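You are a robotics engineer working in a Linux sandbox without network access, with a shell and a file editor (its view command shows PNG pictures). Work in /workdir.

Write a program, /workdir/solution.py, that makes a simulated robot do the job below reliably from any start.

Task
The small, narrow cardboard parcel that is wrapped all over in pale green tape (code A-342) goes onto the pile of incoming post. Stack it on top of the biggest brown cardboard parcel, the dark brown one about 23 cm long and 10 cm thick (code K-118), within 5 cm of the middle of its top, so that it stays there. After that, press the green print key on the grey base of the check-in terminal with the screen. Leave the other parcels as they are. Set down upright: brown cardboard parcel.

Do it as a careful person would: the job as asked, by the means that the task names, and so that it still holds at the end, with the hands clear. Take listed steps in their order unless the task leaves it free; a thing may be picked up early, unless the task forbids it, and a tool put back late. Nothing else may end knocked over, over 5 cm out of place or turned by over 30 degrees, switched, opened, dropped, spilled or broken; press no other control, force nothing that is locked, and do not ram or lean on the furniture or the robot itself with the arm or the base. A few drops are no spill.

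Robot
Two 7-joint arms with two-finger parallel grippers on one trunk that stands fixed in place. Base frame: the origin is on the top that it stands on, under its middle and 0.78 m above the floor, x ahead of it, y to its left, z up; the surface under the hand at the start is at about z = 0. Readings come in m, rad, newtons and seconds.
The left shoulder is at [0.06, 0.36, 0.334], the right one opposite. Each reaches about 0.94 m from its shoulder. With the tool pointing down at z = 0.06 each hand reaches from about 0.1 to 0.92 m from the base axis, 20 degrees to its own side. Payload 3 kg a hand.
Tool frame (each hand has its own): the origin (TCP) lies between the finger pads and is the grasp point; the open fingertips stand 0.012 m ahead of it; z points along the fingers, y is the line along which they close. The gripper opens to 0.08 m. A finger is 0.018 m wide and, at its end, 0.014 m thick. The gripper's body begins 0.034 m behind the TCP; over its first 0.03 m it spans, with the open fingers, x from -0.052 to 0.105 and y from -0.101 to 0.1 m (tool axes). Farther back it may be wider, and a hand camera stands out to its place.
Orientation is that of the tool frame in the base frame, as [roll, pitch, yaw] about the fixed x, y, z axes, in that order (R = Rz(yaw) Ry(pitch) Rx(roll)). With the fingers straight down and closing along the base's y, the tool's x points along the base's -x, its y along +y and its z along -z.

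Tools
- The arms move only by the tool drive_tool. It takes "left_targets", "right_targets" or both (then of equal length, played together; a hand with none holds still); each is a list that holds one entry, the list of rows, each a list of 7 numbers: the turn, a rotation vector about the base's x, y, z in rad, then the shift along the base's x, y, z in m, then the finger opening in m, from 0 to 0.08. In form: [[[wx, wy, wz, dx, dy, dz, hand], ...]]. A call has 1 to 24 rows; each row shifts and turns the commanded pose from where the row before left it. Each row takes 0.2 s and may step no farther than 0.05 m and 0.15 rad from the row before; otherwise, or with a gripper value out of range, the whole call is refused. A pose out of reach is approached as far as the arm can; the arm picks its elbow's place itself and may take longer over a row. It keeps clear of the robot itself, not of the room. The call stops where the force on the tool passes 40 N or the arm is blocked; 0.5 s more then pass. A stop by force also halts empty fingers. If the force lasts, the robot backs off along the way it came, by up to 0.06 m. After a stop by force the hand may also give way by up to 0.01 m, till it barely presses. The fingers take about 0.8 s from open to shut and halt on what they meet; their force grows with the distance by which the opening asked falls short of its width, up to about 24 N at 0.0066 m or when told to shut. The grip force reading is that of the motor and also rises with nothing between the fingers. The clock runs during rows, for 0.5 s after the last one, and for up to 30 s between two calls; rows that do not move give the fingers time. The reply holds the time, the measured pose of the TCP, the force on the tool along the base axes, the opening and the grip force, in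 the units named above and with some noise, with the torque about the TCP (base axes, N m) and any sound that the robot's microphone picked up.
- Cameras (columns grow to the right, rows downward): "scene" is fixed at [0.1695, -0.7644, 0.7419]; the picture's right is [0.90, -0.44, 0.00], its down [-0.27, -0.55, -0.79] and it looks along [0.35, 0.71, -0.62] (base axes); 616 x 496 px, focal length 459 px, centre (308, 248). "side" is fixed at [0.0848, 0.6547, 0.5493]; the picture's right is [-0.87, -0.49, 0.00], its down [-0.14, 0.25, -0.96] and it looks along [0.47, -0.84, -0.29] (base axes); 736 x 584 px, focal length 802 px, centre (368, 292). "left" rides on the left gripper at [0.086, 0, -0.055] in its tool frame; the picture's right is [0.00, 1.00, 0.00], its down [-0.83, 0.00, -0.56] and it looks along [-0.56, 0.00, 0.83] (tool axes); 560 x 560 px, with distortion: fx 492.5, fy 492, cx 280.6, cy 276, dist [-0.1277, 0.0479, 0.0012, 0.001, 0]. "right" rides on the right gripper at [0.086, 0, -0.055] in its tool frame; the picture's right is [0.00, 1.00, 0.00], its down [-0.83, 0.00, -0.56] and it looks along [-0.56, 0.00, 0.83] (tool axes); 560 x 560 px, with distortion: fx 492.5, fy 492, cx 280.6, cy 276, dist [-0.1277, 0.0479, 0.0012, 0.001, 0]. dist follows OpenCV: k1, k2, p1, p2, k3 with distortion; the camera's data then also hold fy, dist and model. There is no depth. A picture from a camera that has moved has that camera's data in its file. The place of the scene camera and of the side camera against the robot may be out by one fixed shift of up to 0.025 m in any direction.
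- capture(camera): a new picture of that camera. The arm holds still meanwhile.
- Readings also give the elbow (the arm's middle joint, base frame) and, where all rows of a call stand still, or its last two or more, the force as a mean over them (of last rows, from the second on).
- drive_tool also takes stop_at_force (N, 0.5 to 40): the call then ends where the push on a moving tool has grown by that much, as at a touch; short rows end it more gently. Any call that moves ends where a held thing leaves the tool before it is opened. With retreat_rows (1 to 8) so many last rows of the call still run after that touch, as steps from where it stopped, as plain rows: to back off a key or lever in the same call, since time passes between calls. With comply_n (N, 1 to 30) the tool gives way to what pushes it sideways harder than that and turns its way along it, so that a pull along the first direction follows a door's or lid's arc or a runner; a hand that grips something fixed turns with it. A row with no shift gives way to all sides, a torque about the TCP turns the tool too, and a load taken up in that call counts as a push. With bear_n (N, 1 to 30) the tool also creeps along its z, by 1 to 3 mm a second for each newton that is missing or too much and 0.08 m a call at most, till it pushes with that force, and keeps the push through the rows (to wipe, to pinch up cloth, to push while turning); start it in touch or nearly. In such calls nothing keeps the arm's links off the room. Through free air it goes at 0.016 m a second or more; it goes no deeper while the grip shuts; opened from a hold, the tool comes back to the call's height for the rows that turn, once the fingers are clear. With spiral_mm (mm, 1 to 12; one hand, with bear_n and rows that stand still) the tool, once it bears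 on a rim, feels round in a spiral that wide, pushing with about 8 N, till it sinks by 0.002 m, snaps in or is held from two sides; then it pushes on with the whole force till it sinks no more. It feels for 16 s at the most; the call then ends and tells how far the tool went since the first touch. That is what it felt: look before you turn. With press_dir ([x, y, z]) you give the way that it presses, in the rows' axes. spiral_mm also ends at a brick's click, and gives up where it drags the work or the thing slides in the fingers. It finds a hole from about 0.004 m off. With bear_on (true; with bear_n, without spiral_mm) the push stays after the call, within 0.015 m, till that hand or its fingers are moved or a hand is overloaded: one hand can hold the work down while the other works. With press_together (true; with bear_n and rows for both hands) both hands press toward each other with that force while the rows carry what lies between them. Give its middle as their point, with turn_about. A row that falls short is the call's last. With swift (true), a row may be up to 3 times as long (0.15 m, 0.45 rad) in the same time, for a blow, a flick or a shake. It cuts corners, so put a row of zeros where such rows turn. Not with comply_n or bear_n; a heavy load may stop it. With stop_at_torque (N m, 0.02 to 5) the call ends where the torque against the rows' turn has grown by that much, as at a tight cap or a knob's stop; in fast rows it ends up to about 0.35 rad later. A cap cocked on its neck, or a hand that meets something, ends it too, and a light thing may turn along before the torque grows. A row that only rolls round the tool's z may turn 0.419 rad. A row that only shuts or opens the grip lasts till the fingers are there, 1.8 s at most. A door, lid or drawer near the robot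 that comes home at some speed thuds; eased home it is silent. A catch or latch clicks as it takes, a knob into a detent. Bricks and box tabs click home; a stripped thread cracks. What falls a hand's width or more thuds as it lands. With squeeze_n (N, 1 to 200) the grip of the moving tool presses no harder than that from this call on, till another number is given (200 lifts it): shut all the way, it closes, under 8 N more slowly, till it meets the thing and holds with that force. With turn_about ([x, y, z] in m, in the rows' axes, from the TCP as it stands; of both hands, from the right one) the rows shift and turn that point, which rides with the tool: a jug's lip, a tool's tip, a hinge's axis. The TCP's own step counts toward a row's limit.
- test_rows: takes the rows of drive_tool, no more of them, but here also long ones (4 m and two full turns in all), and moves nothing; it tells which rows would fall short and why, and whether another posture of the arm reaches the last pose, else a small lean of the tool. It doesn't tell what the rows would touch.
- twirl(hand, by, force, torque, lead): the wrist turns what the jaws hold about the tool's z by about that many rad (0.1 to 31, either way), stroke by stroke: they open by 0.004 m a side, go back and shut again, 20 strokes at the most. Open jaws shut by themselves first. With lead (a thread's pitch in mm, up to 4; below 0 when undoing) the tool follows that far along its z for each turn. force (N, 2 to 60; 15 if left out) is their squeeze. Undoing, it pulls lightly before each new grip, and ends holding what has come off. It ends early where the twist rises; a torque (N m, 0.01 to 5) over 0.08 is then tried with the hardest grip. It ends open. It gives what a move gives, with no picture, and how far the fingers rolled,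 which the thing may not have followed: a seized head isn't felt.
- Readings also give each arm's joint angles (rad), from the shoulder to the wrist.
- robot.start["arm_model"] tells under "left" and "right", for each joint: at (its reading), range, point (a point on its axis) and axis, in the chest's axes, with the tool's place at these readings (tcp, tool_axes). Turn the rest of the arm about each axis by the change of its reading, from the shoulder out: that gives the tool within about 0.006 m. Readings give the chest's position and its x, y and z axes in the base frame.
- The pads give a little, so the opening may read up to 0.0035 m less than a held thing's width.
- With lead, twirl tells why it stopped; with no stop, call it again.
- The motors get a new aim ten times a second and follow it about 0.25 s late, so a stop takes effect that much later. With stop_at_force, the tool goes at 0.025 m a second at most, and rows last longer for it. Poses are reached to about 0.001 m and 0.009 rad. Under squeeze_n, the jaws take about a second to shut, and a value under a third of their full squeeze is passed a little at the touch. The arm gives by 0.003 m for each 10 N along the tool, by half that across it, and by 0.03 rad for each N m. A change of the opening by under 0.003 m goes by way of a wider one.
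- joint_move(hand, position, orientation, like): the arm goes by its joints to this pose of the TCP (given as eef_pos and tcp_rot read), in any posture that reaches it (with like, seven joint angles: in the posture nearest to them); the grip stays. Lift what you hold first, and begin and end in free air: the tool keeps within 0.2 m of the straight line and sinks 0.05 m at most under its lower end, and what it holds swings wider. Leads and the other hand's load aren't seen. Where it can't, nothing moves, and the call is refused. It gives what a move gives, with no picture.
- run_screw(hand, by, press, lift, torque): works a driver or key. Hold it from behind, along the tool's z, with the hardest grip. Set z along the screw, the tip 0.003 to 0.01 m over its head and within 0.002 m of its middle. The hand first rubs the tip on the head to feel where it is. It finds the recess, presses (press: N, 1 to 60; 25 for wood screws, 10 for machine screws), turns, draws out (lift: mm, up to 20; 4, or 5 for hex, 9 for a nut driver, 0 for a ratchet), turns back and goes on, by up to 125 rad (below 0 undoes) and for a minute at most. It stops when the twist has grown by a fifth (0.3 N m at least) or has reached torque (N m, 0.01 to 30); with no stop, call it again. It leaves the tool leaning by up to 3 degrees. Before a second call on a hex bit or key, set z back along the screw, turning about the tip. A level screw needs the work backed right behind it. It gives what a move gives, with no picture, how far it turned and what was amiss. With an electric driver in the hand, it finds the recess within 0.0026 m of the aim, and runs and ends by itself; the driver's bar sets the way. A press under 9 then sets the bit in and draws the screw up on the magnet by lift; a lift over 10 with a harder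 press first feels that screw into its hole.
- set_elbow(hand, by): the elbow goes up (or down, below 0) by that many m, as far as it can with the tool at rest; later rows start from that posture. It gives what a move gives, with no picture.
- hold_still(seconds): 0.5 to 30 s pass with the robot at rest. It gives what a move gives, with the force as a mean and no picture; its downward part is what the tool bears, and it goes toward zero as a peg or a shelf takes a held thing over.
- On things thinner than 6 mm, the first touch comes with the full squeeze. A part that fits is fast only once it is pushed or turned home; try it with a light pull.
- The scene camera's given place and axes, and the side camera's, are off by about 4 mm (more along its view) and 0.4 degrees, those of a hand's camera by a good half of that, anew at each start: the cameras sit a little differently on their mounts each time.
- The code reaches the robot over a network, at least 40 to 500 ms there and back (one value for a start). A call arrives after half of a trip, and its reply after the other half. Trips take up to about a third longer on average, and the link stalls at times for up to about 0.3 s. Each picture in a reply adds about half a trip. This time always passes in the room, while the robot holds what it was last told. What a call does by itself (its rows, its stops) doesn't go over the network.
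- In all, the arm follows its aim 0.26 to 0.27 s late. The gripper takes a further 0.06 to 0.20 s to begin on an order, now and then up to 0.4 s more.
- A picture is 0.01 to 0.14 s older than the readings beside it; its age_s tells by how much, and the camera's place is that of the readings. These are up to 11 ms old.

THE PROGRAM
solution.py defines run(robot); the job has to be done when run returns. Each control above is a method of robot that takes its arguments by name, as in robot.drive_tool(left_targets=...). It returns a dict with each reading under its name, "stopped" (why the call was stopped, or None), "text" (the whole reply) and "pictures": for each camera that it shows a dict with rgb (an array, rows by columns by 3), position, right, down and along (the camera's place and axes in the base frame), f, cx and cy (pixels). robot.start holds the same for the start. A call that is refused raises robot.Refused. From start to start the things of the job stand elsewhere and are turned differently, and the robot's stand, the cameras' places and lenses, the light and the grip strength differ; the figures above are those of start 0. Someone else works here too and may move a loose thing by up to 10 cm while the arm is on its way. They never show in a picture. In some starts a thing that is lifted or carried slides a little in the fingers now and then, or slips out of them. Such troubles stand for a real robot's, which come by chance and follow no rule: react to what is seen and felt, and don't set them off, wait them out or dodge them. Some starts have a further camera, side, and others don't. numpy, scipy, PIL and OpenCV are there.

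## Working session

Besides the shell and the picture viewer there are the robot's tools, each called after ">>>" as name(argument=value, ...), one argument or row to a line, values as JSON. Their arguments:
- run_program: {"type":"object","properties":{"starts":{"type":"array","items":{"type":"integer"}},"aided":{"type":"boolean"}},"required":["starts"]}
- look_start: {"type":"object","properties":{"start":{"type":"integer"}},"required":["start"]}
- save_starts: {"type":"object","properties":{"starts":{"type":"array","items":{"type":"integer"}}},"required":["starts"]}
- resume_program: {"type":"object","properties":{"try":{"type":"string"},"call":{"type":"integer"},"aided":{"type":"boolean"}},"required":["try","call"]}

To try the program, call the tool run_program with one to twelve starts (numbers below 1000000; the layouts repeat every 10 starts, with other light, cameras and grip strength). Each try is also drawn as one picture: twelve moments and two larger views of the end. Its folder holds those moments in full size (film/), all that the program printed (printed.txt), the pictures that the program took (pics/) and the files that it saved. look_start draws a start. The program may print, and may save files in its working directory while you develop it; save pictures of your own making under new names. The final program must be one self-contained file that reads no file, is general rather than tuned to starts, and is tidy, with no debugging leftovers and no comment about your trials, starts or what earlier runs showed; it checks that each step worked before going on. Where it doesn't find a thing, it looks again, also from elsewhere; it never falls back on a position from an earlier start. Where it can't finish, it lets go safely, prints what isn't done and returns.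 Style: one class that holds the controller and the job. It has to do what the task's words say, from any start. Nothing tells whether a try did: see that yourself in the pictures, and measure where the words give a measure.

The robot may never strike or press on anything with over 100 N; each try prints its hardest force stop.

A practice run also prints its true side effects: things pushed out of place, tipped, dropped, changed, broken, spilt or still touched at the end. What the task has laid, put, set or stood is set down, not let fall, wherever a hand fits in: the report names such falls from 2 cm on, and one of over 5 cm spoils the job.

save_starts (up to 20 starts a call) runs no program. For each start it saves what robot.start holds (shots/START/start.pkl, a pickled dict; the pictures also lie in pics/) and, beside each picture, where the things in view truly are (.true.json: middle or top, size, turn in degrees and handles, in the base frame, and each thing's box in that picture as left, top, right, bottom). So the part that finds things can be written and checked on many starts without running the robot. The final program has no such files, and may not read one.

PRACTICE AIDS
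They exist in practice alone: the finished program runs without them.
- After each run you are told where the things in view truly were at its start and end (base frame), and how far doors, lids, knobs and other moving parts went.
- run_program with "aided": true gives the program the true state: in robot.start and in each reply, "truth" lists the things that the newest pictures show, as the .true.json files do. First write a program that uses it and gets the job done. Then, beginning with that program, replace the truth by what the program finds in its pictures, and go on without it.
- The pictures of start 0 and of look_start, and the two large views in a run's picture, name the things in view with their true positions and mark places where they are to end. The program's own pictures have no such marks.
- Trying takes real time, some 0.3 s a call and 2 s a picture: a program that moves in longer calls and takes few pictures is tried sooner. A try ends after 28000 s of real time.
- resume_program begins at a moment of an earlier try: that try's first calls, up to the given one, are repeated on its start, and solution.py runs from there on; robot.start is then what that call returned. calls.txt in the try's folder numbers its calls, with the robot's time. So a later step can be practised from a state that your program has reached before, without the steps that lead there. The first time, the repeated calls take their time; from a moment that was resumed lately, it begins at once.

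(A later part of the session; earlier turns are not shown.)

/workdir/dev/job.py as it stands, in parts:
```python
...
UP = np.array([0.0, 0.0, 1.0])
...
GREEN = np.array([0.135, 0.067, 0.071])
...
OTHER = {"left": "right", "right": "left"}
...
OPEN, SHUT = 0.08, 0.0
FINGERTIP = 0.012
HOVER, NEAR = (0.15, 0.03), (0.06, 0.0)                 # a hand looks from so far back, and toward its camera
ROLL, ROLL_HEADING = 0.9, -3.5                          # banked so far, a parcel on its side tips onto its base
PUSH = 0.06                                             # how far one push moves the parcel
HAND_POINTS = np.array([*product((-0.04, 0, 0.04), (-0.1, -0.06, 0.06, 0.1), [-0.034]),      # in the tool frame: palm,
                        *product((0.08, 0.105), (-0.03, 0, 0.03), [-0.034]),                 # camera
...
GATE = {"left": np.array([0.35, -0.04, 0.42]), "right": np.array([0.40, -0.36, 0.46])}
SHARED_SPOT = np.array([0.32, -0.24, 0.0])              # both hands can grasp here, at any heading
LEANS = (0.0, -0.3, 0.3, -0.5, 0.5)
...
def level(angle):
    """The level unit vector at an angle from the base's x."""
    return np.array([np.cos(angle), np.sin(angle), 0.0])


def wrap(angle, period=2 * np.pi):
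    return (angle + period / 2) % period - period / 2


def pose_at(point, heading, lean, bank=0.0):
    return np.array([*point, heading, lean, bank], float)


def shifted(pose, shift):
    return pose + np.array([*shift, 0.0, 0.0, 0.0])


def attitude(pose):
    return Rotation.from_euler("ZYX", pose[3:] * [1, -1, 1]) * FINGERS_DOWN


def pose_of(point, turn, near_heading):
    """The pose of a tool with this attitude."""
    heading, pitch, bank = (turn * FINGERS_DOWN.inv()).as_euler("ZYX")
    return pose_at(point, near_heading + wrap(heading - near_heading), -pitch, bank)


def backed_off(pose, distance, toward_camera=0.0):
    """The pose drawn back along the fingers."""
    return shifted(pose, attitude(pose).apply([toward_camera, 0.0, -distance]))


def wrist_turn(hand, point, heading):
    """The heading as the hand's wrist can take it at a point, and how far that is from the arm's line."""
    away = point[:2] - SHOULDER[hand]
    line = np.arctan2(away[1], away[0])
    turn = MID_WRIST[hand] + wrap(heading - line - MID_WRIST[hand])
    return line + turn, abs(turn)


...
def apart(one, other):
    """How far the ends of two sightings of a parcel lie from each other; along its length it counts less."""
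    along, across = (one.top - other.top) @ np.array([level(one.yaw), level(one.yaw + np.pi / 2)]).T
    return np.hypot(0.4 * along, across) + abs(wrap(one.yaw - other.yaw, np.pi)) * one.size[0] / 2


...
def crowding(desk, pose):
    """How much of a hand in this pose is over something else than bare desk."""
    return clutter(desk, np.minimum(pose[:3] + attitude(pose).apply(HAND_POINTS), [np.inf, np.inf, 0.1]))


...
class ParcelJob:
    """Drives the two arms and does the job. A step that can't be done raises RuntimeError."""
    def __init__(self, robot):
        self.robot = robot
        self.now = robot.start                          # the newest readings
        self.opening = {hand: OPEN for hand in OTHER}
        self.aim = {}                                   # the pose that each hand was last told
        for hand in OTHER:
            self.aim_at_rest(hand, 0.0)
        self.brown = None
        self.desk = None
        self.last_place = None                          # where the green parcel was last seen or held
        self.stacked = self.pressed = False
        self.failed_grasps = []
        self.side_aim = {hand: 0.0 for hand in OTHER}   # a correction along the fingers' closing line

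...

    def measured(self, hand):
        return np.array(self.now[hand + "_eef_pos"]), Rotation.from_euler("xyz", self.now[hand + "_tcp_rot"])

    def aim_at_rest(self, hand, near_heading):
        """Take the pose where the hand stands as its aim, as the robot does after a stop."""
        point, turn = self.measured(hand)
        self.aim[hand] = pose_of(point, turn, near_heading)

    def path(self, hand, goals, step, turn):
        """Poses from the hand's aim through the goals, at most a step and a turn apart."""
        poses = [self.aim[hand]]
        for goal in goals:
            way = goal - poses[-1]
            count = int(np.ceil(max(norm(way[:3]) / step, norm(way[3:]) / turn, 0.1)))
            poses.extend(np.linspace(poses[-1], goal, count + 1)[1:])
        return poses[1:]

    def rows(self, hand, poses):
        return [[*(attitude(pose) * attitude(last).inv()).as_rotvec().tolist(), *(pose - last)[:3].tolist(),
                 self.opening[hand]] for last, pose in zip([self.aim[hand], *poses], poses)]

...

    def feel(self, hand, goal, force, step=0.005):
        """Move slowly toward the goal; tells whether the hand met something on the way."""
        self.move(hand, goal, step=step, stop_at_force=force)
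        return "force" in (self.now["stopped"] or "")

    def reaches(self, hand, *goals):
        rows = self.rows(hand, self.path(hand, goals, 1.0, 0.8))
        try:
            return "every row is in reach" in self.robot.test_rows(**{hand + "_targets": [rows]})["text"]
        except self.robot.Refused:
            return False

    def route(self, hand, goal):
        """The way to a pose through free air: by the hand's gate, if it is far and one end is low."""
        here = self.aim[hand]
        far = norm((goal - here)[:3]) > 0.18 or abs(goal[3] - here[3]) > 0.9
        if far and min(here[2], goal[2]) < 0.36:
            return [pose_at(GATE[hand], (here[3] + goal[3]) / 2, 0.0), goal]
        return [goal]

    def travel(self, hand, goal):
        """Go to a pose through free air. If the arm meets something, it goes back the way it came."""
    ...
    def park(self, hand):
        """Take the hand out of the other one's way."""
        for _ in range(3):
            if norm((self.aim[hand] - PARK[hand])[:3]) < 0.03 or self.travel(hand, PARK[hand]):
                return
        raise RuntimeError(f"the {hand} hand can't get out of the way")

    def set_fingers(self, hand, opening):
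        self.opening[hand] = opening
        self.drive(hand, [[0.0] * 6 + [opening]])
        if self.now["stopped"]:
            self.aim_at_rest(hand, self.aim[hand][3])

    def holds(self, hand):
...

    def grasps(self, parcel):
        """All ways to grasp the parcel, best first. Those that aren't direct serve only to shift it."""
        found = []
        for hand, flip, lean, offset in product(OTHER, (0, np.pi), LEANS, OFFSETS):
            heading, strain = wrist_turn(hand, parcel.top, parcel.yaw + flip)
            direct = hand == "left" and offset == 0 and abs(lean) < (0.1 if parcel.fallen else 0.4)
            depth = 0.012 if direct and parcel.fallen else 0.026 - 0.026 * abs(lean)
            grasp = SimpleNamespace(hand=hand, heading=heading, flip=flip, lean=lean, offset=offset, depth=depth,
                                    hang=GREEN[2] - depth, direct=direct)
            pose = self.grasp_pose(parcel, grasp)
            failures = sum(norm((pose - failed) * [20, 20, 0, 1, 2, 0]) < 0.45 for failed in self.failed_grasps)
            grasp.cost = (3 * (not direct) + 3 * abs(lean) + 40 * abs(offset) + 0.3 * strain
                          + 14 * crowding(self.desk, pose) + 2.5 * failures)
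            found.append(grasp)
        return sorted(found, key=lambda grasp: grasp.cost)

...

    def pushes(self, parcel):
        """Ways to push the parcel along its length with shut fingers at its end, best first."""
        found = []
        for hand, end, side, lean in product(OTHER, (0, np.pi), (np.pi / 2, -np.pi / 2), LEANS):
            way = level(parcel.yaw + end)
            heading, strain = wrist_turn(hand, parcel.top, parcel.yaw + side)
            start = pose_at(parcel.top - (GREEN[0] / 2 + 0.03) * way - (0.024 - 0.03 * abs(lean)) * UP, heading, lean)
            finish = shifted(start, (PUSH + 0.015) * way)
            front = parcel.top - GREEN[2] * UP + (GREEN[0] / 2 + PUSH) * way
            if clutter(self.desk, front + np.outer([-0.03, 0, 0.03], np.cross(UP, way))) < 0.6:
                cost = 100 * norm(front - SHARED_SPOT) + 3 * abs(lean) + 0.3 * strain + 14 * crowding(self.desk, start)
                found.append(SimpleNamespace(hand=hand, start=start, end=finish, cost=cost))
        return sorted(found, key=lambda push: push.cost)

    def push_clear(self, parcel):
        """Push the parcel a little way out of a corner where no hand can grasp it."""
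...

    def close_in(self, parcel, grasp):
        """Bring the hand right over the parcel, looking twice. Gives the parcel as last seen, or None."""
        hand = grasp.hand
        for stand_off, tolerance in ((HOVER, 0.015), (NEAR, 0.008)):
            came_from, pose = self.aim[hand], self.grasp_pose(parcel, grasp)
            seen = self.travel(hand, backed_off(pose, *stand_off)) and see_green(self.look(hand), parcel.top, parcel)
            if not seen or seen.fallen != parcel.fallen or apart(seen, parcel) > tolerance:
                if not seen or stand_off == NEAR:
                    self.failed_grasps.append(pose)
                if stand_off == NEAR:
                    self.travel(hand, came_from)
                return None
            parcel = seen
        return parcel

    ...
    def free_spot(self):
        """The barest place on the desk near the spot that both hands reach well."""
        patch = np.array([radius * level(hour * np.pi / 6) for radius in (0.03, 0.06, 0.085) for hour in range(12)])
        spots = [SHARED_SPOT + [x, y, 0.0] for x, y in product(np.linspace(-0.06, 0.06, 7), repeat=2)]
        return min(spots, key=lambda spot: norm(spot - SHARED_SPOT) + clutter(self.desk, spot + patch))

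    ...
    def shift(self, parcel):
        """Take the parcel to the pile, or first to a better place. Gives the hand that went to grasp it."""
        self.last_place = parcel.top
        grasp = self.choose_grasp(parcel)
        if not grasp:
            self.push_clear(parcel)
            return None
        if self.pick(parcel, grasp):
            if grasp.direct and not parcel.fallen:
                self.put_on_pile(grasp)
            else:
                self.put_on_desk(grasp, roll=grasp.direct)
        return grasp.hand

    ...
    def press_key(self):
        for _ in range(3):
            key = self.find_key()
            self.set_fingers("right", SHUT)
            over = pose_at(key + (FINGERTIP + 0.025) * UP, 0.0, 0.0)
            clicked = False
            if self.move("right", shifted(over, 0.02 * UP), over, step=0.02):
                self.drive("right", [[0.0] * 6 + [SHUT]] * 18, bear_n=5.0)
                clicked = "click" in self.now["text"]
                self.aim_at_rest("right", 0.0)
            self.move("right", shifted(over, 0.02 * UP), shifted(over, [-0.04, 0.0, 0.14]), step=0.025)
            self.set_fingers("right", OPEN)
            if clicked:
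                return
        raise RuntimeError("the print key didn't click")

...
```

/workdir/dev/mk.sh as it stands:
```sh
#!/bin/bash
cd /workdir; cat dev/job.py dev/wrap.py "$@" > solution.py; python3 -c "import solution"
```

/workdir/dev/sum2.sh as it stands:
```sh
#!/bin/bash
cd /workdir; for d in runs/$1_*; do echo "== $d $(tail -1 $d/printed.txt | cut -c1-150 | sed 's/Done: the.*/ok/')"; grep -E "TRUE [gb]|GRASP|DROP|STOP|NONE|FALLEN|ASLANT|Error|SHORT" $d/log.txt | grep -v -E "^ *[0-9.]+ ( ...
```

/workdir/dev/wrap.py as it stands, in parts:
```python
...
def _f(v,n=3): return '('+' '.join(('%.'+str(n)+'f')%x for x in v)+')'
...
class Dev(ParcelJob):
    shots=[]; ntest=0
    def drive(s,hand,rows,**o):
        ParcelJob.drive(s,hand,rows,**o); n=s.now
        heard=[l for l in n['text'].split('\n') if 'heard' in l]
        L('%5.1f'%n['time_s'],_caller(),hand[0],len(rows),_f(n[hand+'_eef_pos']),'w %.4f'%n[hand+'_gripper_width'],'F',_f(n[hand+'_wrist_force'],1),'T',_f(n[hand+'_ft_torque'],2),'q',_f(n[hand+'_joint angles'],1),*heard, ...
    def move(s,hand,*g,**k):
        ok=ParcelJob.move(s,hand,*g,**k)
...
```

```bash
cd /workdir; cp dev/job.py dev/job_v4.py; python3 - <<'E'
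s=open('dev/job.py').read()
def rep(a,b,n=1):
    global s
    assert s.count(a)==n,(a,s.count(a))
    s=s.replace(a,b)
def between(a,b,new):
    global s
    i=s.index(a); j=s.index(b,i); s=s[:i]+new+s[j:]
rep("""PUSH = 0.06                                             # how far one push moves the parcel
""","""DRAG = 0.08                                             # how far the parcel is drawn over the desk at a time
""")
rep("""        self.aim = {}                                   # the pose that each hand was last told
        for hand in OTHER:
            self.aim_at_rest(hand, 0.0)
""","""        self.pose = {hand: np.zeros(6) for hand in OTHER}
        self.read_poses()
""")
between("    def measured(self, hand):","    def path(self",'''    def read_poses(self):
        """Take the hands' poses from the newest readings; a heading keeps its count of whole turns."""
        for hand in OTHER:
            turn = Rotation.from_euler("xyz", self.now[hand + "_tcp_rot"])
            self.pose[hand] = pose_of(self.now[hand + "_eef_pos"], turn, self.pose[hand][3])

''')
rep('"""Poses from the hand\'s aim through the goals, at most a step and a turn apart."""','"""Poses from the hand\'s own through the goals, at most a step and a turn apart."""')
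between("    def rows(self, hand, poses):","    def feel(self",'''    def targets(self, hand, poses):
        """The argument of drive_tool that takes the hand through these poses."""
        rows = [[*(attitude(pose) * attitude(last).inv()).as_rotvec(), *(pose - last)[:3], self.opening[hand]]
                for last, pose in zip([self.pose[hand], *poses], poses)]
        return {hand + "_targets": [np.round(rows, 6).tolist()]}

    def drive(self, hand, poses, **options):
        """One call of drive_tool; tells whether the hand got to the last pose."""
        self.now = self.robot.drive_tool(**self.targets(hand, poses), **options)
        self.pose[hand] = poses[-1]
        self.read_poses()
        miss = np.abs(self.pose[hand] - poses[-1])
        return not self.now["stopped"] and norm(miss[:3]) < 0.008 and norm(miss[3:]) < 0.05

    def move(self, hand, *goals, step=0.04, **options):
        """Move in straight lines through the goals; tells whether the hand got there."""
        poses = self.path(hand, goals, step, 0.11)
        return all(self.drive(hand, poses[first:first + 20], **options) for first in range(0, len(poses), 20))

''')
between("    def reaches(self","    def route(self",'''    def reaches(self, hand, *goals):
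        try:
            reply = self.robot.test_rows(**self.targets(hand, self.path(hand, goals, 1.0, 0.8)))
        except self.robot.Refused:
            return False
        return "every row is in reach" in reply["text"]

''')
rep("""        self.drive(hand, [[0.0] * 6 + [opening]])
        if self.now["stopped"]:
            self.aim_at_rest(hand, self.aim[hand][3])
""","""        self.drive(hand, [self.pose[hand]])
""")
rep("""                self.drive("right", [[0.0] * 6 + [SHUT]] * 18, bear_n=5.0)
                clicked = "click" in self.now["text"]
                self.aim_at_rest("right", 0.0)
""","""                self.drive("right", [self.pose["right"]] * 18, bear_n=5.0)
                clicked = "click" in self.now["text"]
""")
between("    def pushes(self","    def close_in(self",'''    def touches(self, parcel):
        """Ways to set both open fingertips on the parcel's top, best first."""
        found = []
        for hand, side, lean in product(OTHER, (np.pi / 2, -np.pi / 2), LEANS):
            heading, strain = wrist_turn(hand, parcel.top, parcel.yaw + side)
            pose = backed_off(pose_at(parcel.top, heading, lean), FINGERTIP)
            cost = 3 * abs(lean) + 0.3 * strain + 14 * crowding(self.desk, pose)
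            found.append(SimpleNamespace(hand=hand, pose=pose, cost=cost))
        return sorted(found, key=lambda touch: touch.cost)

    def draw_clear(self, parcel):
        """Draw the parcel by its top out of a corner where no hand can grasp it. Gives the hand that did."""
        way = (self.free_spot() - parcel.top) * [1, 1, 0]
        way *= DRAG / max(norm(way), DRAG)
        for touch in self.touches(parcel):
            hand, pose = touch.hand, touch.pose
            hover, above, below = backed_off(pose, *HOVER), shifted(pose, 0.025 * UP), shifted(pose, -0.012 * UP)
            self.park(OTHER[hand])
            if self.reaches(hand, *self.route(hand, hover), above, below, shifted(below, way)):
                if self.travel(hand, hover) and self.move(hand, above) and self.feel(hand, below, 4.0):
                    here = self.pose[hand]
                    self.move(hand, *[here] * 6, shifted(here, way), step=0.006, bear_n=8.0, press_dir=[0, 0, -1])
                self.move(hand, shifted(self.pose[hand], 0.02 * UP), backed_off(self.pose[hand], *HOVER), step=0.02)
                return hand
        raise RuntimeError("no hand can get at the green parcel where it stands")

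''')
rep("""            self.push_clear(parcel)
            return None
""","""            return self.draw_clear(parcel)
""")
s=s.replace("self.aim[","self.pose[")
open('dev/job.py','w').write(s)
w=open('dev/wrap.py').read()
w=w.replace("""    def drive(s,hand,rows,**o):
        ParcelJob.drive(s,hand,rows,**o); n=s.now""","""    def drive(s,hand,rows,**o):
        ok=ParcelJob.drive(s,hand,rows,**o); n=s.now""")
w=w.replace("""('STOP '+n['stopped'][:110]) if n['stopped'] else '')
""","""'miss',_f(1e3*(s.pose[hand]-rows[-1]),0),('STOP '+n['stopped'][:110]) if n['stopped'] else '')
        return ok
""").replace("s.aim[","s.pose[")
open('dev/wrap.py','w').write(w)
E
grep -n "aim\b\|aim_at\|measured" dev/job.py; dev/mk.sh
```

```text
393:        self.side_aim = {hand: 0.0 for hand in OTHER}   # a correction along the fingers' closing line
539:        point = parcel.top + turn @ [grasp.offset, self.side_aim[grasp.hand], -grasp.depth]
622:            # A fingertip came down on the parcel's edge: aim to one side next, then to the other.
623:            self.side_aim[hand] = -0.004 if self.side_aim[hand] > 0 else 0.004
697:        """The green parcel as seen on the pile, or None; the brown one is measured anew."""
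```

>>> resume_program(
  try="019_start98",
  call=19,
  aided=true,
)

```text
start 98: the program ran to its end; ended at 157 s after 178 calls; force stops 0; side effects: none; picture: runs/020_start98/film.png
truly, at the start (base frame, m): cardboard parcel middle [0.216, -0.212, 0.036], turned -166.0 degrees; cardboard parcel middle [0.607, 0.277, 0.196], turned -105.0 degrees; print key middle [0.532, -0.095, 0.049], slid to -0.0 (shut 0.0, open 0.003); large padded mailer middle [0.584, 0.304, 0.122], turned -95.0 degrees; padded mailer middle [0.609, 0.272, 0.118], turned -95.0 degrees; dark mailing bag middle [0.52, 0.356, 0.087], turned -74.0 degrees; parcel terminal plug middle [0.77, -0.33, 0.16], turned -90.0 degrees; cardboard parcel middle [0.442, 0.368, 0.04], turned -65.0 degrees; padded mailer middle [0.446, 0.26, 0.007], turned -118.0 degrees; cardboard parcel middle [0.589, 0.356, 0.035], turned -76.0 degrees; mode dial middle [0.548, -0.212, 0.054], turned to -40.0 degrees (shut -40.0, open 40.0); cardboard parcel middle [0.702, 0.165, 0.056], turned -86.0 degrees
truly, at the end (base frame, m): cardboard parcel middle [0.6, 0.28, 0.274], turned -105.0 degrees; cardboard parcel middle [0.607, 0.277, 0.196], turned -105.0 degrees; print key middle [0.532, -0.095, 0.049], slid to -0.0 (shut 0.0, open 0.003); large padded mailer middle [0.584, 0.304, 0.122], turned -95.0 degrees; padded mailer middle [0.609, 0.272, 0.118], turned -95.0 degrees; dark mailing bag middle [0.52, 0.356, 0.087], turned -74.0 degrees; rubber stamp middle [0.31, -0.86, 0.129], turned -80.0 degrees
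truly, parts that move: print key slides from 0 (shut) to 3 (open) mm: -0 at the start, -0 to 3 on the way, -0 at the end; mode dial turns from -40 (shut) to 40 (open) degrees: -40 at the start, -40 to -40 on the way, -40 at the end; feed key slides from 0 (shut) to 3 (open) mm: -0 at the start, -0 to -0 on the way, -0 at the end; terminal power switch turns from -12 (shut) to 12 (open) degrees: 12 at the start, 12 to 12 on the way, 12 at the end; undo key slides from 0 (shut) to 3 (open) mm: -0 at the start, -0 to -0 on the way, -0 at the end; printer lid turns from 0 (shut) to 105 (open) degrees: -0 at the start, -0 to -0 on the way, -0 at the end; parcel scale tare button slides from 0 (shut) to 2 (open) mm: -0 at the start, -0 to -0 on the way, -0 at the end
Done: the green parcel stands on the brown one and the print key was pressed.
```

```bash
cd /workdir; sed -E "s/ T \([^)]*\)//; s/stopped in row//; s/the force on the tool changed by as much as was asked/force/; s/; the commanded.*//" runs/020_start98/log.txt | cut -c1-190 | head -75
```

```text
  TRUE g [0.239, -0.309, 0.036] -166.0 0
  TRUE b [0.607, 0.277, 0.196] -105.0 3
  TRUE k [0.532, -0.095, 0.049] 0 0
 26.2 look_around l 8 (0.351 -0.036 0.417) w 0.0798 F (0.8 -0.9 -0.2) q (0.4 -0.3 0.5 2.1 0.1 1.3 0.2) miss (1 4 -3 -1 4 -2) 
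 28.4 look_around l 7 (0.448 0.168 0.501) w 0.0798 F (-0.2 0.0 -0.3) q (0.2 -0.3 0.2 1.9 0.1 1.7 0.4) miss (-2 -2 1 2 -4 4) 
  look l look_around #0
  see_brown (0.601 0.276 0.247) 165 misfit 0.9 fill 1.00 ERR along -6.4 lat -1.2 z 8.6 yaw 0.2
 31.1 view_pile l 5 (0.440 0.331 0.505) w 0.0798 F (0.5 0.2 -0.4) q (0.0 -0.4 0.0 2.0 0.0 1.7 0.1) miss (-1 -1 -1 -2 -4 -0) 
  look l view_pile #1
 33.2 view_pile l 3 (0.439 0.225 0.508) w 0.0798 F (-0.2 0.0 0.2) q (0.1 -0.4 0.2 2.0 0.1 1.7 0.3) miss (-2 3 2 0 5 -2) 
  look l view_pile #2
  see_brown (0.602 0.279 0.249) 166 misfit 1.0 fill 1.00 ERR along -7.9 lat 2.7 z 11.1 yaw 0.7
  see_brown (0.601 0.278 0.247) 165 misfit 0.7 fill 1.00 ERR along -6.4 lat 0.4 z 8.5 yaw 0.3
  measure_brown (0.604 0.279 0.243) 165 misfit 1.1 fill 1.00 ERR along -4.4 lat 2.2 z 4.7 yaw 0.3
 34.5 park l 1 (0.421 0.250 0.501) w 0.0798 F (0.7 0.3 0.7) q (0.1 -0.4 0.1 2.0 0.1 1.7 0.2) miss (1 -0 1 -2 -3 2) 
 37.9 look_around r 13 (0.420 -0.302 0.467) w 0.0801 F (-0.2 -0.5 -0.4) q (-0.0 -0.2 0.1 1.9 0.1 2.0 0.1) miss (0 -2 -3 2 -0 -2) 
  look r look_around #3
  see_green (0.237 -0.312 0.071) 105 misfit 0.8 fill 0.98 ERR along 1.6 lat -2.3 z -0.5 yaw 0.6
 41.5 park r 13 (0.329 -0.783 0.548) w 0.0801 F (1.0 -0.1 -0.2) q (0.1 -0.3 -0.9 1.7 -0.2 1.6 -2.1) miss (-2 -3 -2 4 10 0) 
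  GRASP None tests 100
 55.0 draw_clear l 14 (0.353 -0.043 0.421) w 0.0798 F (-0.2 0.1 0.1) q (0.5 -0.2 0.4 2.1 0.1 1.3 -0.6) miss (3 -3 1 -7 3 0) 
 58.5 draw_clear l 14 (0.262 -0.303 0.232) w 0.0798 F (0.4 0.7 -0.5) q (0.8 0.6 0.6 1.6 -0.4 1.1 -1.4) miss (-5 1 -1 7 -3 -4) 
 59.9 draw_clear l 4 (0.240 -0.312 0.108) w 0.0798 F (0.4 0.4 -0.1) q (0.9 0.8 0.5 1.6 -0.5 0.9 -1.3) miss (2 -0 -0 -4 4 -0) 
 61.9 draw_clear l 8 (0.238 -0.312 0.084) w 0.0798 F (-0.6 -0.9 0.3) q (0.9 0.8 0.5 1.6 -0.5 0.8 -1.3) miss (1 -0 13 -2 -2 3) STOP  7 (left hand): force
  SHORT of (0.237 -0.312 0.071 -2.887 0.000 0.000) at (0.238 -0.312 0.084 -2.889 -0.002 0.003) 
 66.5 draw_clear l 20 (0.296 -0.262 0.083) w 0.0797 F (-2.9 -2.0 7.9) q (0.8 0.8 0.5 1.7 -0.5 0.8 -1.4) miss (-2 -2 -0 0 2 -2) 
 69.7 draw_clear l 9 (0.325 -0.254 0.230) w 0.0798 F (0.1 -0.1 -0.1) q (0.7 0.5 0.6 1.7 -0.3 1.0 -1.5) miss (-0 0 -3 0 0 0) 
  look l find_green #4
  TRUE g [0.295, -0.263, 0.036] -166.0 0
  see_green (0.291 -0.264 0.071) 105 misfit 0.4 fill 0.95 ERR along -0.5 lat -4.0 z -0.9 yaw 0.6
  GRASP {'hand': 'left', 'heading': -1.32, 'lean': 0.0, 'offset': 0.0, 'direct': 1.0, 'cost': 0.03} tests 1
 72.8 close_in l 8 (0.354 -0.038 0.421) w 0.0798 F (0.2 0.4 -0.2) q (0.4 -0.2 0.5 2.1 0.1 1.3 -1.3) miss (4 2 1 3 4 7) 
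 75.0 close_in l 8 (0.279 -0.236 0.193) w 0.0798 F (0.0 -0.2 -0.2) q (0.7 0.5 0.6 1.9 -0.3 0.9 0.1) miss (-4 -1 -2 -1 -5 1) 
  look l close_in #5
  see_green (0.295 -0.262 0.071) 105 misfit 0.8 fill 1.00 ERR along -0.4 lat 0.8 z -0.7 yaw 1.2
 76.6 close_in l 3 (0.296 -0.265 0.107) w 0.0798 F (-0.7 -0.4 -0.4) q (0.8 0.7 0.5 1.7 -0.4 0.8 0.2) miss (1 -2 3 -5 -5 -4) 
  look l close_in #6
  see_green (0.295 -0.263 0.071) 105 misfit 1.2 fill 1.01 ERR along 0.4 lat 0.8 z -0.5 yaw 0.8
 77.9 pick l 1 (0.295 -0.263 0.100) w 0.0798 F (0.3 0.5 -0.3) q (0.8 0.7 0.5 1.7 -0.4 0.8 0.2) miss (0 1 -0 4 4 2) 
 80.7 pick l 11 (0.297 -0.263 0.043) w 0.0798 F (0.8 -0.6 0.1) q (0.8 0.8 0.4 1.7 -0.5 0.7 0.2) miss (2 1 -3 4 2 2) 
 82.2 set_fingers l 1 (0.297 -0.263 0.043) w 0.0667 F (0.2 0.1 -0.6) q (0.8 0.8 0.4 1.7 -0.5 0.7 0.2) miss (-0 -0 1 -2 2 0) 
 84.3 put_on_pile l 4 (0.296 -0.261 0.123) w 0.0000 F (-0.6 0.2 0.3) q (0.8 0.7 0.5 1.7 -0.4 0.8 0.1) miss (-0 2 -1 0 -1 -3) STOP  4 (left hand): the held thing left the tool
  SHORT of (0.297 -0.263 0.123 -1.311 0.004 0.002) at (0.296 -0.261 0.123 -1.311 0.003 -0.002) 
 85.5 withdraw l 3 (0.296 -0.260 0.163) w 0.0000 F (0.1 -0.6 0.4) q (0.8 0.6 0.5 1.7 -0.4 0.9 0.1) miss (-0 1 0 0 2 0) 
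 87.2 set_fingers l 1 (0.296 -0.260 0.163) w 0.0794 F (-0.3 0.2 0.1) q (0.8 0.6 0.5 1.7 -0.4 0.9 0.1) miss (0 -0 0 0 -2 0) 
 88.8 withdraw l 5 (0.296 -0.261 0.223) w 0.0794 F (-0.6 -0.1 0.9) q (0.7 0.5 0.6 1.7 -0.3 1.0 0.1) miss (-0 -1 0 0 0 0) 
 89.8 withdraw l 2 (0.287 -0.232 0.283) w 0.0794 F (0.0 0.2 -0.6) q (0.7 0.4 0.6 1.8 -0.2 1.1 0.0) miss (-1 0 -0 1 4 0) 
  look l find_green #7
  see_green (0.297 -0.261 0.071) 106 misfit 0.9 fill 1.00 ERR along -0.3 lat 0.1 z -0.4 yaw 0.5
  GRASP {'hand': 'left', 'heading': -1.3, 'lean': 0.0, 'offset': 0.0, 'direct': 1.0, 'cost': 0.03} tests 1
 91.6 close_in l 3 (0.289 -0.231 0.194) w 0.0794 F (-0.6 0.4 0.6) q (0.7 0.5 0.5 1.9 -0.3 0.9 0.1) miss (0 1 -1 -3 -0 -2) 
  look l close_in #8
  see_green (0.297 -0.260 0.071) 105 misfit 0.9 fill 1.00 ERR along -1.0 lat 0.3 z -0.2 yaw 0.4
 93.4 close_in l 3 (0.294 -0.258 0.106) w 0.0794 F (-0.5 -0.2 -0.3) q (0.8 0.7 0.5 1.8 -0.4 0.8 0.2) miss (-2 2 1 -1 -0 -2) 
  look l close_in #9
  see_green (0.297 -0.261 0.071) 105 misfit 0.9 fill 1.01 ERR along -0.3 lat 0.4 z -0.1 yaw 0.4
 94.8 pick l 1 (0.298 -0.261 0.099) w 0.0794 F (0.0 0.4 1.0) q (0.8 0.7 0.5 1.7 -0.4 0.8 0.2) miss (1 -0 -1 1 -5 5) 
 97.6 pick l 11 (0.299 -0.263 0.047) w 0.0794 F (0.1 -0.1 0.1) q (0.8 0.8 0.4 1.7 -0.5 0.7 0.2) miss (2 -2 1 1 -0 -2) 
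 99.1 set_fingers l 1 (0.299 -0.263 0.047) w 0.0670 F (-0.9 1.8 3.9) q (0.8 0.8 0.4 1.7 -0.5 0.7 0.2) miss (-0 -0 0 -2 0 0) 
100.8 put_on_pile l 5 (0.301 -0.263 0.126) w 0.0670 F (1.0 0.1 -1.7) q (0.8 0.7 0.5 1.7 -0.4 0.8 0.1) miss (2 -1 -1 1 0 -2) 
105.4 put_on_pile l 20 (0.512 0.165 0.325) w 0.0670 F (-0.2 0.7 -1.4) q (0.1 -0.2 0.3 2.3 0.1 1.0 -0.3) miss (-1 0 -1 -5 2 -2) 
107.0 put_on_pile l 5 (0.603 0.278 0.324) w 0.0670 F (0.5 -0.1 -0.9) q (0.0 0.0 0.1 2.1 -0.0 1.1 -0.1) miss (-1 -1 1 3 -3 2) 
112.0 watch_brown r 18 (0.475 -0.091 0.483) w 0.0801 F (-0.2 -0.3 0.4) q (0.3 -0.3 0.2 2.0 0.1 1.3 -0.7) miss (2 0 0 -2 -1 2) 
  look r watch_brown #10
  TRUE g [0.6, 0.278, 0.313] -105.0 0
  see_brown (0.604 0.267 0.243) 165 misfit 1.0 fill 1.00 ERR along -0.6 lat -9.2 z 5.0 yaw -0.4
115.8 set_down l 20 (0.603 0.280 0.287) w 0.0670 F (0.2 -0.7 -0.3) q (0.0 0.1 0.1 2.1 -0.0 1.0 -0.1) miss (1 3 23 2 -3 7) STOP  15 (left hand): force
  SHORT of (0.602 0.277 0.253 -0.254 -0.003 0.002) at (0.603 0.280 0.287 -0.252 -0.006 0.009) 
116.8 set_fingers l 1 (0.603 0.279 0.287) w 0.0800 F (-0.4 0.6 -0.1) q (0.0 0.1 0.1 2.1 -0.0 1.0 -0.1) miss (-0 -1 -0 0 8 -3) 
118.4 withdraw l 5 (0.602 0.280 0.347) w 0.0800 F (0.3 -0.3 0.2) q (0.0 -0.0 0.1 2.0 -0.0 1.1 -0.1) miss (-1 0 -0 0 1 0) 
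119.4 withdraw l 2 (0.572 0.287 0.406) w 0.0800 F (0.0 -0.3 -0.3) q (0.0 -0.1 0.1 2.0 0.0 1.2 -0.1) miss (-0 0 -1 2 2 0) 
  look l find_green #11
  TRUE g [0.6, 0.28, 0.274] -105.0 3
  see_green (0.598 0.280 0.312) 166 misfit 0.8 fill 0.99 ERR along -2.6 lat 0.4 z 2.3 yaw 0.9
121.4 view_pile l 5 (0.445 0.331 0.504) w 0.0800 F (-0.2 -0.6 -0.4) q (-0.0 -0.4 0.1 2.0 0.0 1.7 0.0) miss (1 -3 1 -2 2 1) 
```

```bash
cd /workdir; cat > dev/lat.py <<'E'
# lateral miss of the TCP at the end of the descent: against the aim and against the truth
import sys,glob,re,numpy as np
out=[]
for p in sys.argv[1:]:
  for f in sorted(glob.glob(p+'/log.txt')):
    seen=true=None; last=None; lean=0
    for l in open(f):
        m=re.search(r'see_green \((\S+) (\S+) (\S+)\) (\S+)',l)
        if m: seen=np.array(m.groups(),float)
        m=re.search(r'TRUE g \[(\S+), (\S+), (\S+)\] (\S+) (\S+)',l)
        if m: true=np.array(m.groups(),float)
        m=re.search(r' pick (\w) (\d+) \((\S+) (\S+) (\S+)\)',l)
        if m and int(m[2])>5 and true is not None and true[4]==0:
            p3=np.array(m.groups()[2:],float); a=np.radians(seen[3]); n=np.array([-np.sin(a),np.cos(a)])
            out.append((1e3*(p3[:2]-seen[:2])@n,1e3*(p3[:2]-true[:2])@n,'STOP' in l))
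o=np.array(out); print(len(o),'rms aim %.1f max %.1f | rms true %.1f max %.1f | stops %d'%(np.sqrt((o[:,0]**2).mean()),abs(o[:,0]).max(),np.sqrt((o[:,1]**2).mean()),abs(o[:,1]).max(),o[:,2].sum()))
E
python3 dev/lat.py 'runs/01[569]_*'; python3 dev/lat.py 'runs/020_*'; grep -n -v test_rows runs/019_start81/calls.txt | sed -n 12,17p
```

```text
56 rms aim 0.8 max 2.2 | rms true 1.9 max 3.9 | stops 0
2 rms aim 1.7 max 1.9 | rms true 3.1 max 3.9 | stops 0
65:65 25.1 s drive_tool
66:66 28.1 s drive_tool
67:67 28.3 s capture
68:68 29.8 s drive_tool
69:69 29.9 s capture
70:70 31.7 s drive_tool
```

>>> resume_program(
  try="019_start81",
  call=71,
  aided=true,
)

```text
start 81: the program ran to its end; ended at 153 s after 164 calls; force stops 0; side effects: none; picture: runs/021_start81/film.png
truly, at the start (base frame, m): cardboard parcel middle [0.234, -0.271, 0.036], turned -159.0 degrees; cardboard parcel middle [0.607, 0.227, 0.196], turned -105.0 degrees; print key middle [0.532, -0.145, 0.049], slid to -0.0 (shut 0.0, open 0.003); large padded mailer middle [0.584, 0.254, 0.122], turned -95.0 degrees; padded mailer middle [0.609, 0.222, 0.118], turned -95.0 degrees; dark mailing bag middle [0.52, 0.306, 0.087], turned -74.0 degrees; mode dial middle [0.548, -0.262, 0.054], turned to -40.0 degrees (shut -40.0, open 40.0); undo key middle [0.532, -0.192, 0.049], slid to -0.0 (shut 0.0, open 0.003); parcel terminal plug middle [0.77, -0.38, 0.16], turned -90.0 degrees; feed key middle [0.555, -0.5, 0.08], slid to -0.0 (shut 0.0, open 0.003); printer lid middle [0.639, -0.47, 0.085], turned to -0.0 degrees (shut 0.0, open 105.0)
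truly, at the end (base frame, m): cardboard parcel middle [0.605, 0.22, 0.273], turned -106.0 degrees; cardboard parcel middle [0.607, 0.227, 0.196], turned -105.0 degrees; print key middle [0.532, -0.145, 0.049], slid to -0.0 (shut 0.0, open 0.003); large padded mailer middle [0.584, 0.254, 0.122], turned -95.0 degrees; padded mailer middle [0.609, 0.222, 0.118], turned -95.0 degrees; dark mailing bag middle [0.52, 0.306, 0.087], turned -74.0 degrees
truly, parts that move: print key slides from 0 (shut) to 3 (open) mm: -0 at the start, -0 to 3 on the way, -0 at the end; mode dial turns from -40 (shut) to 40 (open) degrees: -40 at the start, -40 to -40 on the way, -40 at the end; undo key slides from 0 (shut) to 3 (open) mm: -0 at the start, -0 to -0 on the way, -0 at the end; feed key slides from 0 (shut) to 3 (open) mm: -0 at the start, -0 to -0 on the way, -0 at the end; printer lid turns from 0 (shut) to 105 (open) degrees: -0 at the start, -0 to -0 on the way, -0 at the end; terminal power switch turns from -12 (shut) to 12 (open) degrees: 12 at the start, 12 to 12 on the way, 12 at the end
Done: the green parcel stands on the brown one and the print key was pressed.
```

```bash
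cd /workdir; grep -E "look_around r|park r|STOP" runs/019_start98/log.txt | sed -E "s/ w 0.*STOP/ STOP/; s/ w 0.*//" | cut -c1-60 | head -24; grep -h -o "STOP.*" runs/019_start98/log.txt | head -1; grep -rh -o "the commanded pose now[^\"]*" runs/00*/printed.txt runs/*/log.txt 2>/dev/null | sort | uniq -c | sort -rn | awk '{print length($0), $0}' | sort -rn | head -3; sed -E "s/ T \([^)]*\)//; s/stopped in row//; s/the force on the tool changed by as much as was asked/force/; s/; the commanded.*//" runs/021_start81/log.txt | grep -E "TRUE g|GRASP|draw_clear" | cut -c1-160
```

```text
  3.6 park r 15 (0.329 -0.777 0.550)
 12.4 look_around r 13 (0.418 -0.299 0.472)
 15.9 park r 13 (0.331 -0.777 0.552)
 50.9 push_clear l 12 (0.265 -0.401 0.071) STOP stopped in r
 66.4 look_around r 13 (0.421 -0.298 0.470)
 70.2 park r 13 (0.330 -0.776 0.554)
 94.6 push_clear l 12 (0.263 -0.406 0.071) STOP stopped in r
110.5 look_around r 13 (0.424 -0.294 0.472)
114.3 park r 13 (0.328 -0.777 0.554)
136.4 push_clear l 12 (0.261 -0.406 0.070) STOP stopped in r
151.9 look_around r 13 (0.420 -0.294 0.474)
155.6 park r 13 (0.327 -0.776 0.556)
177.8 push_clear l 13 (0.261 -0.404 0.072) STOP stopped in r
193.9 look_around r 13 (0.417 -0.293 0.472)
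197.7 park r 13 (0.325 -0.776 0.557)
219.8 push_clear l 12 (0.262 -0.406 0.070) STOP stopped in r
235.2 look_around r 13 (0.419 -0.297 0.472)
238.9 park r 13 (0.331 -0.783 0.549)
261.2 push_clear l 12 (0.262 -0.403 0.071) STOP stopped in r
277.0 look_around r 13 (0.420 -0.301 0.468)
280.8 park r 13 (0.330 -0.785 0.546)
303.1 push_clear l 13 (0.263 -0.407 0.072) STOP stopped in r
318.8 look_around r 13 (0.418 -0.303 0.466)
322.6 park r 13 (0.328 -0.785 0.547)
STOP stopped in row 10 (left hand): the force on the tool changed by as much as was asked; the commanded pose now l
165       1 the commanded pose now lies on the row's line, as far along as the tool got [] 35.8 [0.141, 0.096, 0.103, 2.07, -0.01, 0.974, -0.01] [-0.1, 0.3, -1.4] 0.0668
83      14 the commanded pose now lies on the row's line, as far along as the tool got
33      42 the commanded pose now li
  TRUE g [0.211, -0.336, 0.036] -152.0 0
  GRASP None tests 100
 65.0 draw_clear l 13 (0.350 -0.040 0.419) w 0.0800 F (1.0 0.8 0.1) q (0.5 -0.2 0.4 2.1 0.1 1.3 -0.5) miss (-0 0 -1 -3 2 1) 
 69.0 draw_clear l 13 (0.274 -0.299 0.216) w 0.0800 F (-0.1 0.2 0.6) q (0.7 0.6 0.6 1.6 -0.0 0.9 -1.4) miss (1 0 -1 4 2 -0) 
 70.5 draw_clear l 4 (0.207 -0.333 0.109) w 0.0800 F (-0.2 -0.5 0.3) q (0.9 0.8 0.5 1.6 -0.1 0.8 -1.4) miss (-2 -1 1 -5 -7 -2) 
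 72.4 draw_clear l 8 (0.209 -0.332 0.086) w 0.0800 F (-0.9 -0.1 0.4) q (0.9 0.9 0.5 1.6 -0.1 0.7 -1.4) miss (1 1 15 0 -0 2) STOP  7 (left hand): force
 77.1 draw_clear l 20 (0.269 -0.283 0.085) w 0.0799 F (-1.7 -1.2 8.1) q (0.8 0.8 0.5 1.7 -0.1 0.7 -1.5) miss (-2 -2 -0 2 4 -1) 
 79.5 draw_clear l 9 (0.335 -0.247 0.215) w 0.0800 F (-0.3 -0.3 -0.1) q (0.6 0.6 0.6 1.7 0.0 0.9 -1.6) miss (1 2 -5 -4 -2 1) 
  TRUE g [0.27, -0.289, 0.036] -153.0 0
  GRASP {'hand': 'left', 'heading': -1.12, 'lean': 0.0, 'offset': 0.0, 'direct': 1.0, 'cost': 0.05} tests 1
  TRUE g [0.605, 0.221, 0.313] -106.0 1
  TRUE g [0.605, 0.22, 0.273] -106.0 3
```

```bash
cd /workdir; python3 - <<'E'
s=open('dev/job.py').read()
def rep(a,b,n=1):
    global s
    assert s.count(a)==n,(a,s.count(a))
    s=s.replace(a,b)
def between(a,b,new):
    global s
    i=s.index(a); j=s.index(b,i); s=s[:i]+new+s[j:]
s=s.replace("self.pose[","self.aim[")
rep("""        self.pose = {hand: np.zeros(6) for hand in OTHER}
        self.read_poses()
""","""        self.aim = {hand: np.zeros(6) for hand in OTHER}    # the pose that each hand was last told
        self.aim_at_rest()
""")
between("    def read_poses(self):","    def path(self",'''    def measured(self, hand):
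        """The hand's pose by the newest readings."""
        turn = Rotation.from_euler("xyz", self.now[hand + "_tcp_rot"])
        return pose_of(self.now[hand + "_eef_pos"], turn, self.aim[hand][3])

    def aim_at_rest(self):
        """Take the poses where the hands stand as their aims, as the robot does after a stop."""
        self.aim = {hand: self.measured(hand) for hand in OTHER}

''')
rep('"""Poses from the hand\'s own through the goals, at most a step and a turn apart."""','"""Poses from the hand\'s aim through the goals, at most a step and a turn apart."""')
between("        self.aim[hand] = poses[-1]\n        self.read_poses()","    def move(self",'''        self.aim[hand] = poses[-1]
        miss = self.measured(hand) - poses[-1]
        arrived = not self.now["stopped"] and norm(miss[:3]) < 0.008 and norm(miss[3:]) < 0.05
        if not arrived or "bear_n" in options:
            self.aim_at_rest()
        return arrived

''')
open('dev/job.py','w').write(s)
w=open('dev/wrap.py').read()
w=w.replace("_f(1e3*(s.pose[hand]-rows[-1]),0)","_f(1e3*(s.measured(hand)-rows[-1]),0)").replace("s.pose[","s.aim[")
open('dev/wrap.py','w').write(w)
E
sed -n 378,500p dev/job.py
```

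```text
class ParcelJob:
    """Drives the two arms and does the job. A step that can't be done raises RuntimeError."""

    def __init__(self, robot):
        self.robot = robot
        self.now = robot.start                          # the newest readings
        self.opening = {hand: OPEN for hand in OTHER}
        self.aim = {hand: np.zeros(6) for hand in OTHER}    # the pose that each hand was last told
        self.aim_at_rest()
        self.brown = None
        self.desk = None
        self.last_place = None                          # where the green parcel was last seen or held
        self.stacked = self.pressed = False
        self.failed_grasps = []
        self.side_aim = {hand: 0.0 for hand in OTHER}   # a correction along the fingers' closing line

    # ---- moving

    def measured(self, hand):
        """The hand's pose by the newest readings."""
        turn = Rotation.from_euler("xyz", self.now[hand + "_tcp_rot"])
        return pose_of(self.now[hand + "_eef_pos"], turn, self.aim[hand][3])

    def aim_at_rest(self):
        """Take the poses where the hands stand as their aims, as the robot does after a stop."""
        self.aim = {hand: self.measured(hand) for hand in OTHER}

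    def path(self, hand, goals, step, turn):
        """Poses from the hand's aim through the goals, at most a step and a turn apart."""
        poses = [self.aim[hand]]
        for goal in goals:
            way = goal - poses[-1]
            count = int(np.ceil(max(norm(way[:3]) / step, norm(way[3:]) / turn, 0.1)))
            poses.extend(np.linspace(poses[-1], goal, count + 1)[1:])
        return poses[1:]

    def targets(self, hand, poses):
        """The argument of drive_tool that takes the hand through these poses."""
        rows = [[*(attitude(pose) * attitude(last).inv()).as_rotvec(), *(pose - last)[:3], self.opening[hand]]
                for last, pose in zip([self.aim[hand], *poses], poses)]
        return {hand + "_targets": [np.round(rows, 6).tolist()]}

    def drive(self, hand, poses, **options):
        """One call of drive_tool; tells whether the hand got to the last pose."""
        self.now = self.robot.drive_tool(**self.targets(hand, poses), **options)
        self.aim[hand] = poses[-1]
        miss = self.measured(hand) - poses[-1]
        arrived = not self.now["stopped"] and norm(miss[:3]) < 0.008 and norm(miss[3:]) < 0.05
        if not arrived or "bear_n" in options:
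            self.aim_at_rest()
        return arrived

    def move(self, hand, *goals, step=0.04, **options):
        """Move in straight lines through the goals; tells whether the hand got there."""
        poses = self.path(hand, goals, step, 0.11)
        return all(self.drive(hand, poses[first:first + 20], **options) for first in range(0, len(poses), 20))

    def feel(self, hand, goal, force, step=0.005):
        """Move slowly toward the goal; tells whether the hand met something on the way."""
        self.move(hand, goal, step=step, stop_at_force=force)
        return "force" in (self.now["stopped"] or "")

    def reaches(self, hand, *goals):
        try:
            reply = self.robot.test_rows(**self.targets(hand, self.path(hand, goals, 1.0, 0.8)))
        except self.robot.Refused:
            return False
        return "every row is in reach" in reply["text"]

    def route(self, hand, goal):
        """The way to a pose through free air: by the hand's gate, if it is far and one end is low."""
        here = self.aim[hand]
        far = norm((goal - here)[:3]) > 0.18 or abs(goal[3] - here[3]) > 0.9
        if far and min(here[2], goal[2]) < 0.36:
            return [pose_at(GATE[hand], (here[3] + goal[3]) / 2, 0.0), goal]
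        return [goal]

    def travel(self, hand, goal):
        """Go to a pose through free air. If the arm meets something, it goes back the way it came."""
        for stop in self.route(hand, goal):
            came_from = self.aim[hand]
            if not self.move(hand, stop):
                if self.now["stopped"]:
                    self.move(hand, came_from, step=0.02)
                return False
        return True

    def park(self, hand):
        """Take the hand out of the other one's way."""
        for _ in range(3):
            if norm((self.aim[hand] - PARK[hand])[:3]) < 0.03 or self.travel(hand, PARK[hand]):
                return
        raise RuntimeError(f"the {hand} hand can't get out of the way")

    def set_fingers(self, hand, opening):
        self.opening[hand] = opening
        self.drive(hand, [self.aim[hand]])

    def holds(self, hand):
        return self.opening[hand] == SHUT and 0.05 < self.now[hand + "_gripper_width"] < 0.078

    def withdraw(self, hand):
        """Open the fingers and draw them back, clear of what stood between them."""
        if not self.holds(hand):
            self.move(hand, backed_off(self.aim[hand], 0.04), step=0.015)
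        if self.opening[hand] != OPEN:
            self.set_fingers(hand, OPEN)
        self.move(hand, backed_off(self.aim[hand], 0.06), step=0.015)
        self.move(hand, backed_off(self.aim[hand], 0.06, 0.03))

    # ---- looking

    def look(self, hand):
        return self.robot.capture(camera=hand)["pictures"][hand]

    def look_around(self, *hands):
        """Pictures from one lookout after another."""
        for hand in hands:
            self.park(OTHER[hand])
            for lookout in LOOKOUTS[hand]:
                self.travel(hand, lookout)
                yield self.look(hand)
```

```bash
cd /workdir; python3 - <<'E'
s=open('dev/job.py').read()
def rep(a,b,n=1):
    global s
    assert s.count(a)==n,(a,s.count(a))
    s=s.replace(a,b)
rep("""        self.aim = {hand: np.zeros(6) for hand in OTHER}    # the pose that each hand was last told
""","""        self.aim = dict.fromkeys(OTHER, np.zeros(6))    # the pose that each hand was last told
""")
rep("""        self.failed_grasps = []
""","""        self.tried = []                                 # poses at the parcel that were of no use
""")
rep("""            failures = sum(norm((pose - failed) * [20, 20, 0, 1, 2, 0]) < 0.45 for failed in self.failed_grasps)
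            grasp.cost = (3 * (not direct) + 3 * abs(lean) + 40 * abs(offset) + 0.3 * strain
                          + 14 * crowding(self.desk, pose) + 2.5 * failures)
""","""            grasp.cost = 3 * (not direct) + 40 * abs(offset) + self.awkwardness(pose, lean, strain)
""")
rep("""    def grasps(self, parcel):
""","""    def awkwardness(self, pose, lean, strain):
        \"\"\"What speaks against a pose at the parcel: its lean, the wrist's strain, things around, earlier tries.\"\"\"
        tries = sum(norm((pose - tried) * [20, 20, 0, 1, 2, 0]) < 0.45 for tried in self.tried)
        return 3 * abs(lean) + 0.3 * strain + 14 * crowding(self.desk, pose) + 2.5 * tries

    def grasps(self, parcel):
""")
rep("""            cost = 3 * abs(lean) + 0.3 * strain + 14 * crowding(self.desk, pose)
            found.append(SimpleNamespace(hand=hand, pose=pose, cost=cost))
""","""            found.append(SimpleNamespace(hand=hand, pose=pose, cost=self.awkwardness(pose, lean, strain)))
""")
rep("""                self.move(hand, shifted(self.aim[hand], 0.02 * UP), backed_off(self.aim[hand], *HOVER), step=0.02)
""","""                self.move(hand, shifted(self.aim[hand], 0.02 * UP), backed_off(self.aim[hand], *HOVER), step=0.02)
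                self.tried.append(pose)
""")
s=s.replace("self.failed_grasps","self.tried")
open('dev/job.py','w').write(s)
E
cat > dev/map.py <<'E'

# experiment: where can the fingertips be set on the parcel?
class Dev2(Dev):
    def work(s):
        s.desk=None; globals()['crowding']=lambda d,p:0
        cells=[(x,y,a) for y in (-.14,-.2,-.26,-.32,-.38,-.44) for x in (.12,.15,.18,.21) for a in (0,45,90,135)]
        res={}
        def free(x,y,a):
            d=np.array([.06-x,-.36-y,0]); u=np.abs([d@level(np.radians(a)),d@level(np.radians(a+90))])-GREEN[:2]/2
            return norm(np.maximum(u,0))>.085
        for hand in ('left','right'):
            s.park(OTHER[hand]); s.travel(hand,pose_at(GATE[hand],0,0))
            for x,y,a in cells:
                if not free(x,y,a): res[x,y,a]=' ## '; continue
                if (x,y,a) in res: continue
                p=SimpleNamespace(top=np.array([x,y,.071]),yaw=np.radians(a))
                way=(SHARED_SPOT-p.top)*[1,1,0]; way*=DRAG/max(norm(way),DRAG)
                for t in s.touches(p):
                    if t.hand!=hand: continue
                    pose=t.pose; hover, above, below = backed_off(pose, *HOVER), shifted(pose, 0.025 * UP), shifted(pose, -0.012 * UP)
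                    if s.reaches(hand,*s.route(hand,hover),above,below,shifted(below,way)):
                        res[x,y,a]='%s%+d '%(hand[0],round(pose[4]*10)); break
        for y in (-.14,-.2,-.26,-.32,-.38,-.44): print(y,' | '.join(''.join(res.get((x,y,a),'--- ') for a in (0,45,90,135)) for x in (.12,.15,.18,.21)))
Dev=Dev2
E
dev/mk.sh dev/map.py
```

```text
(no output)
```

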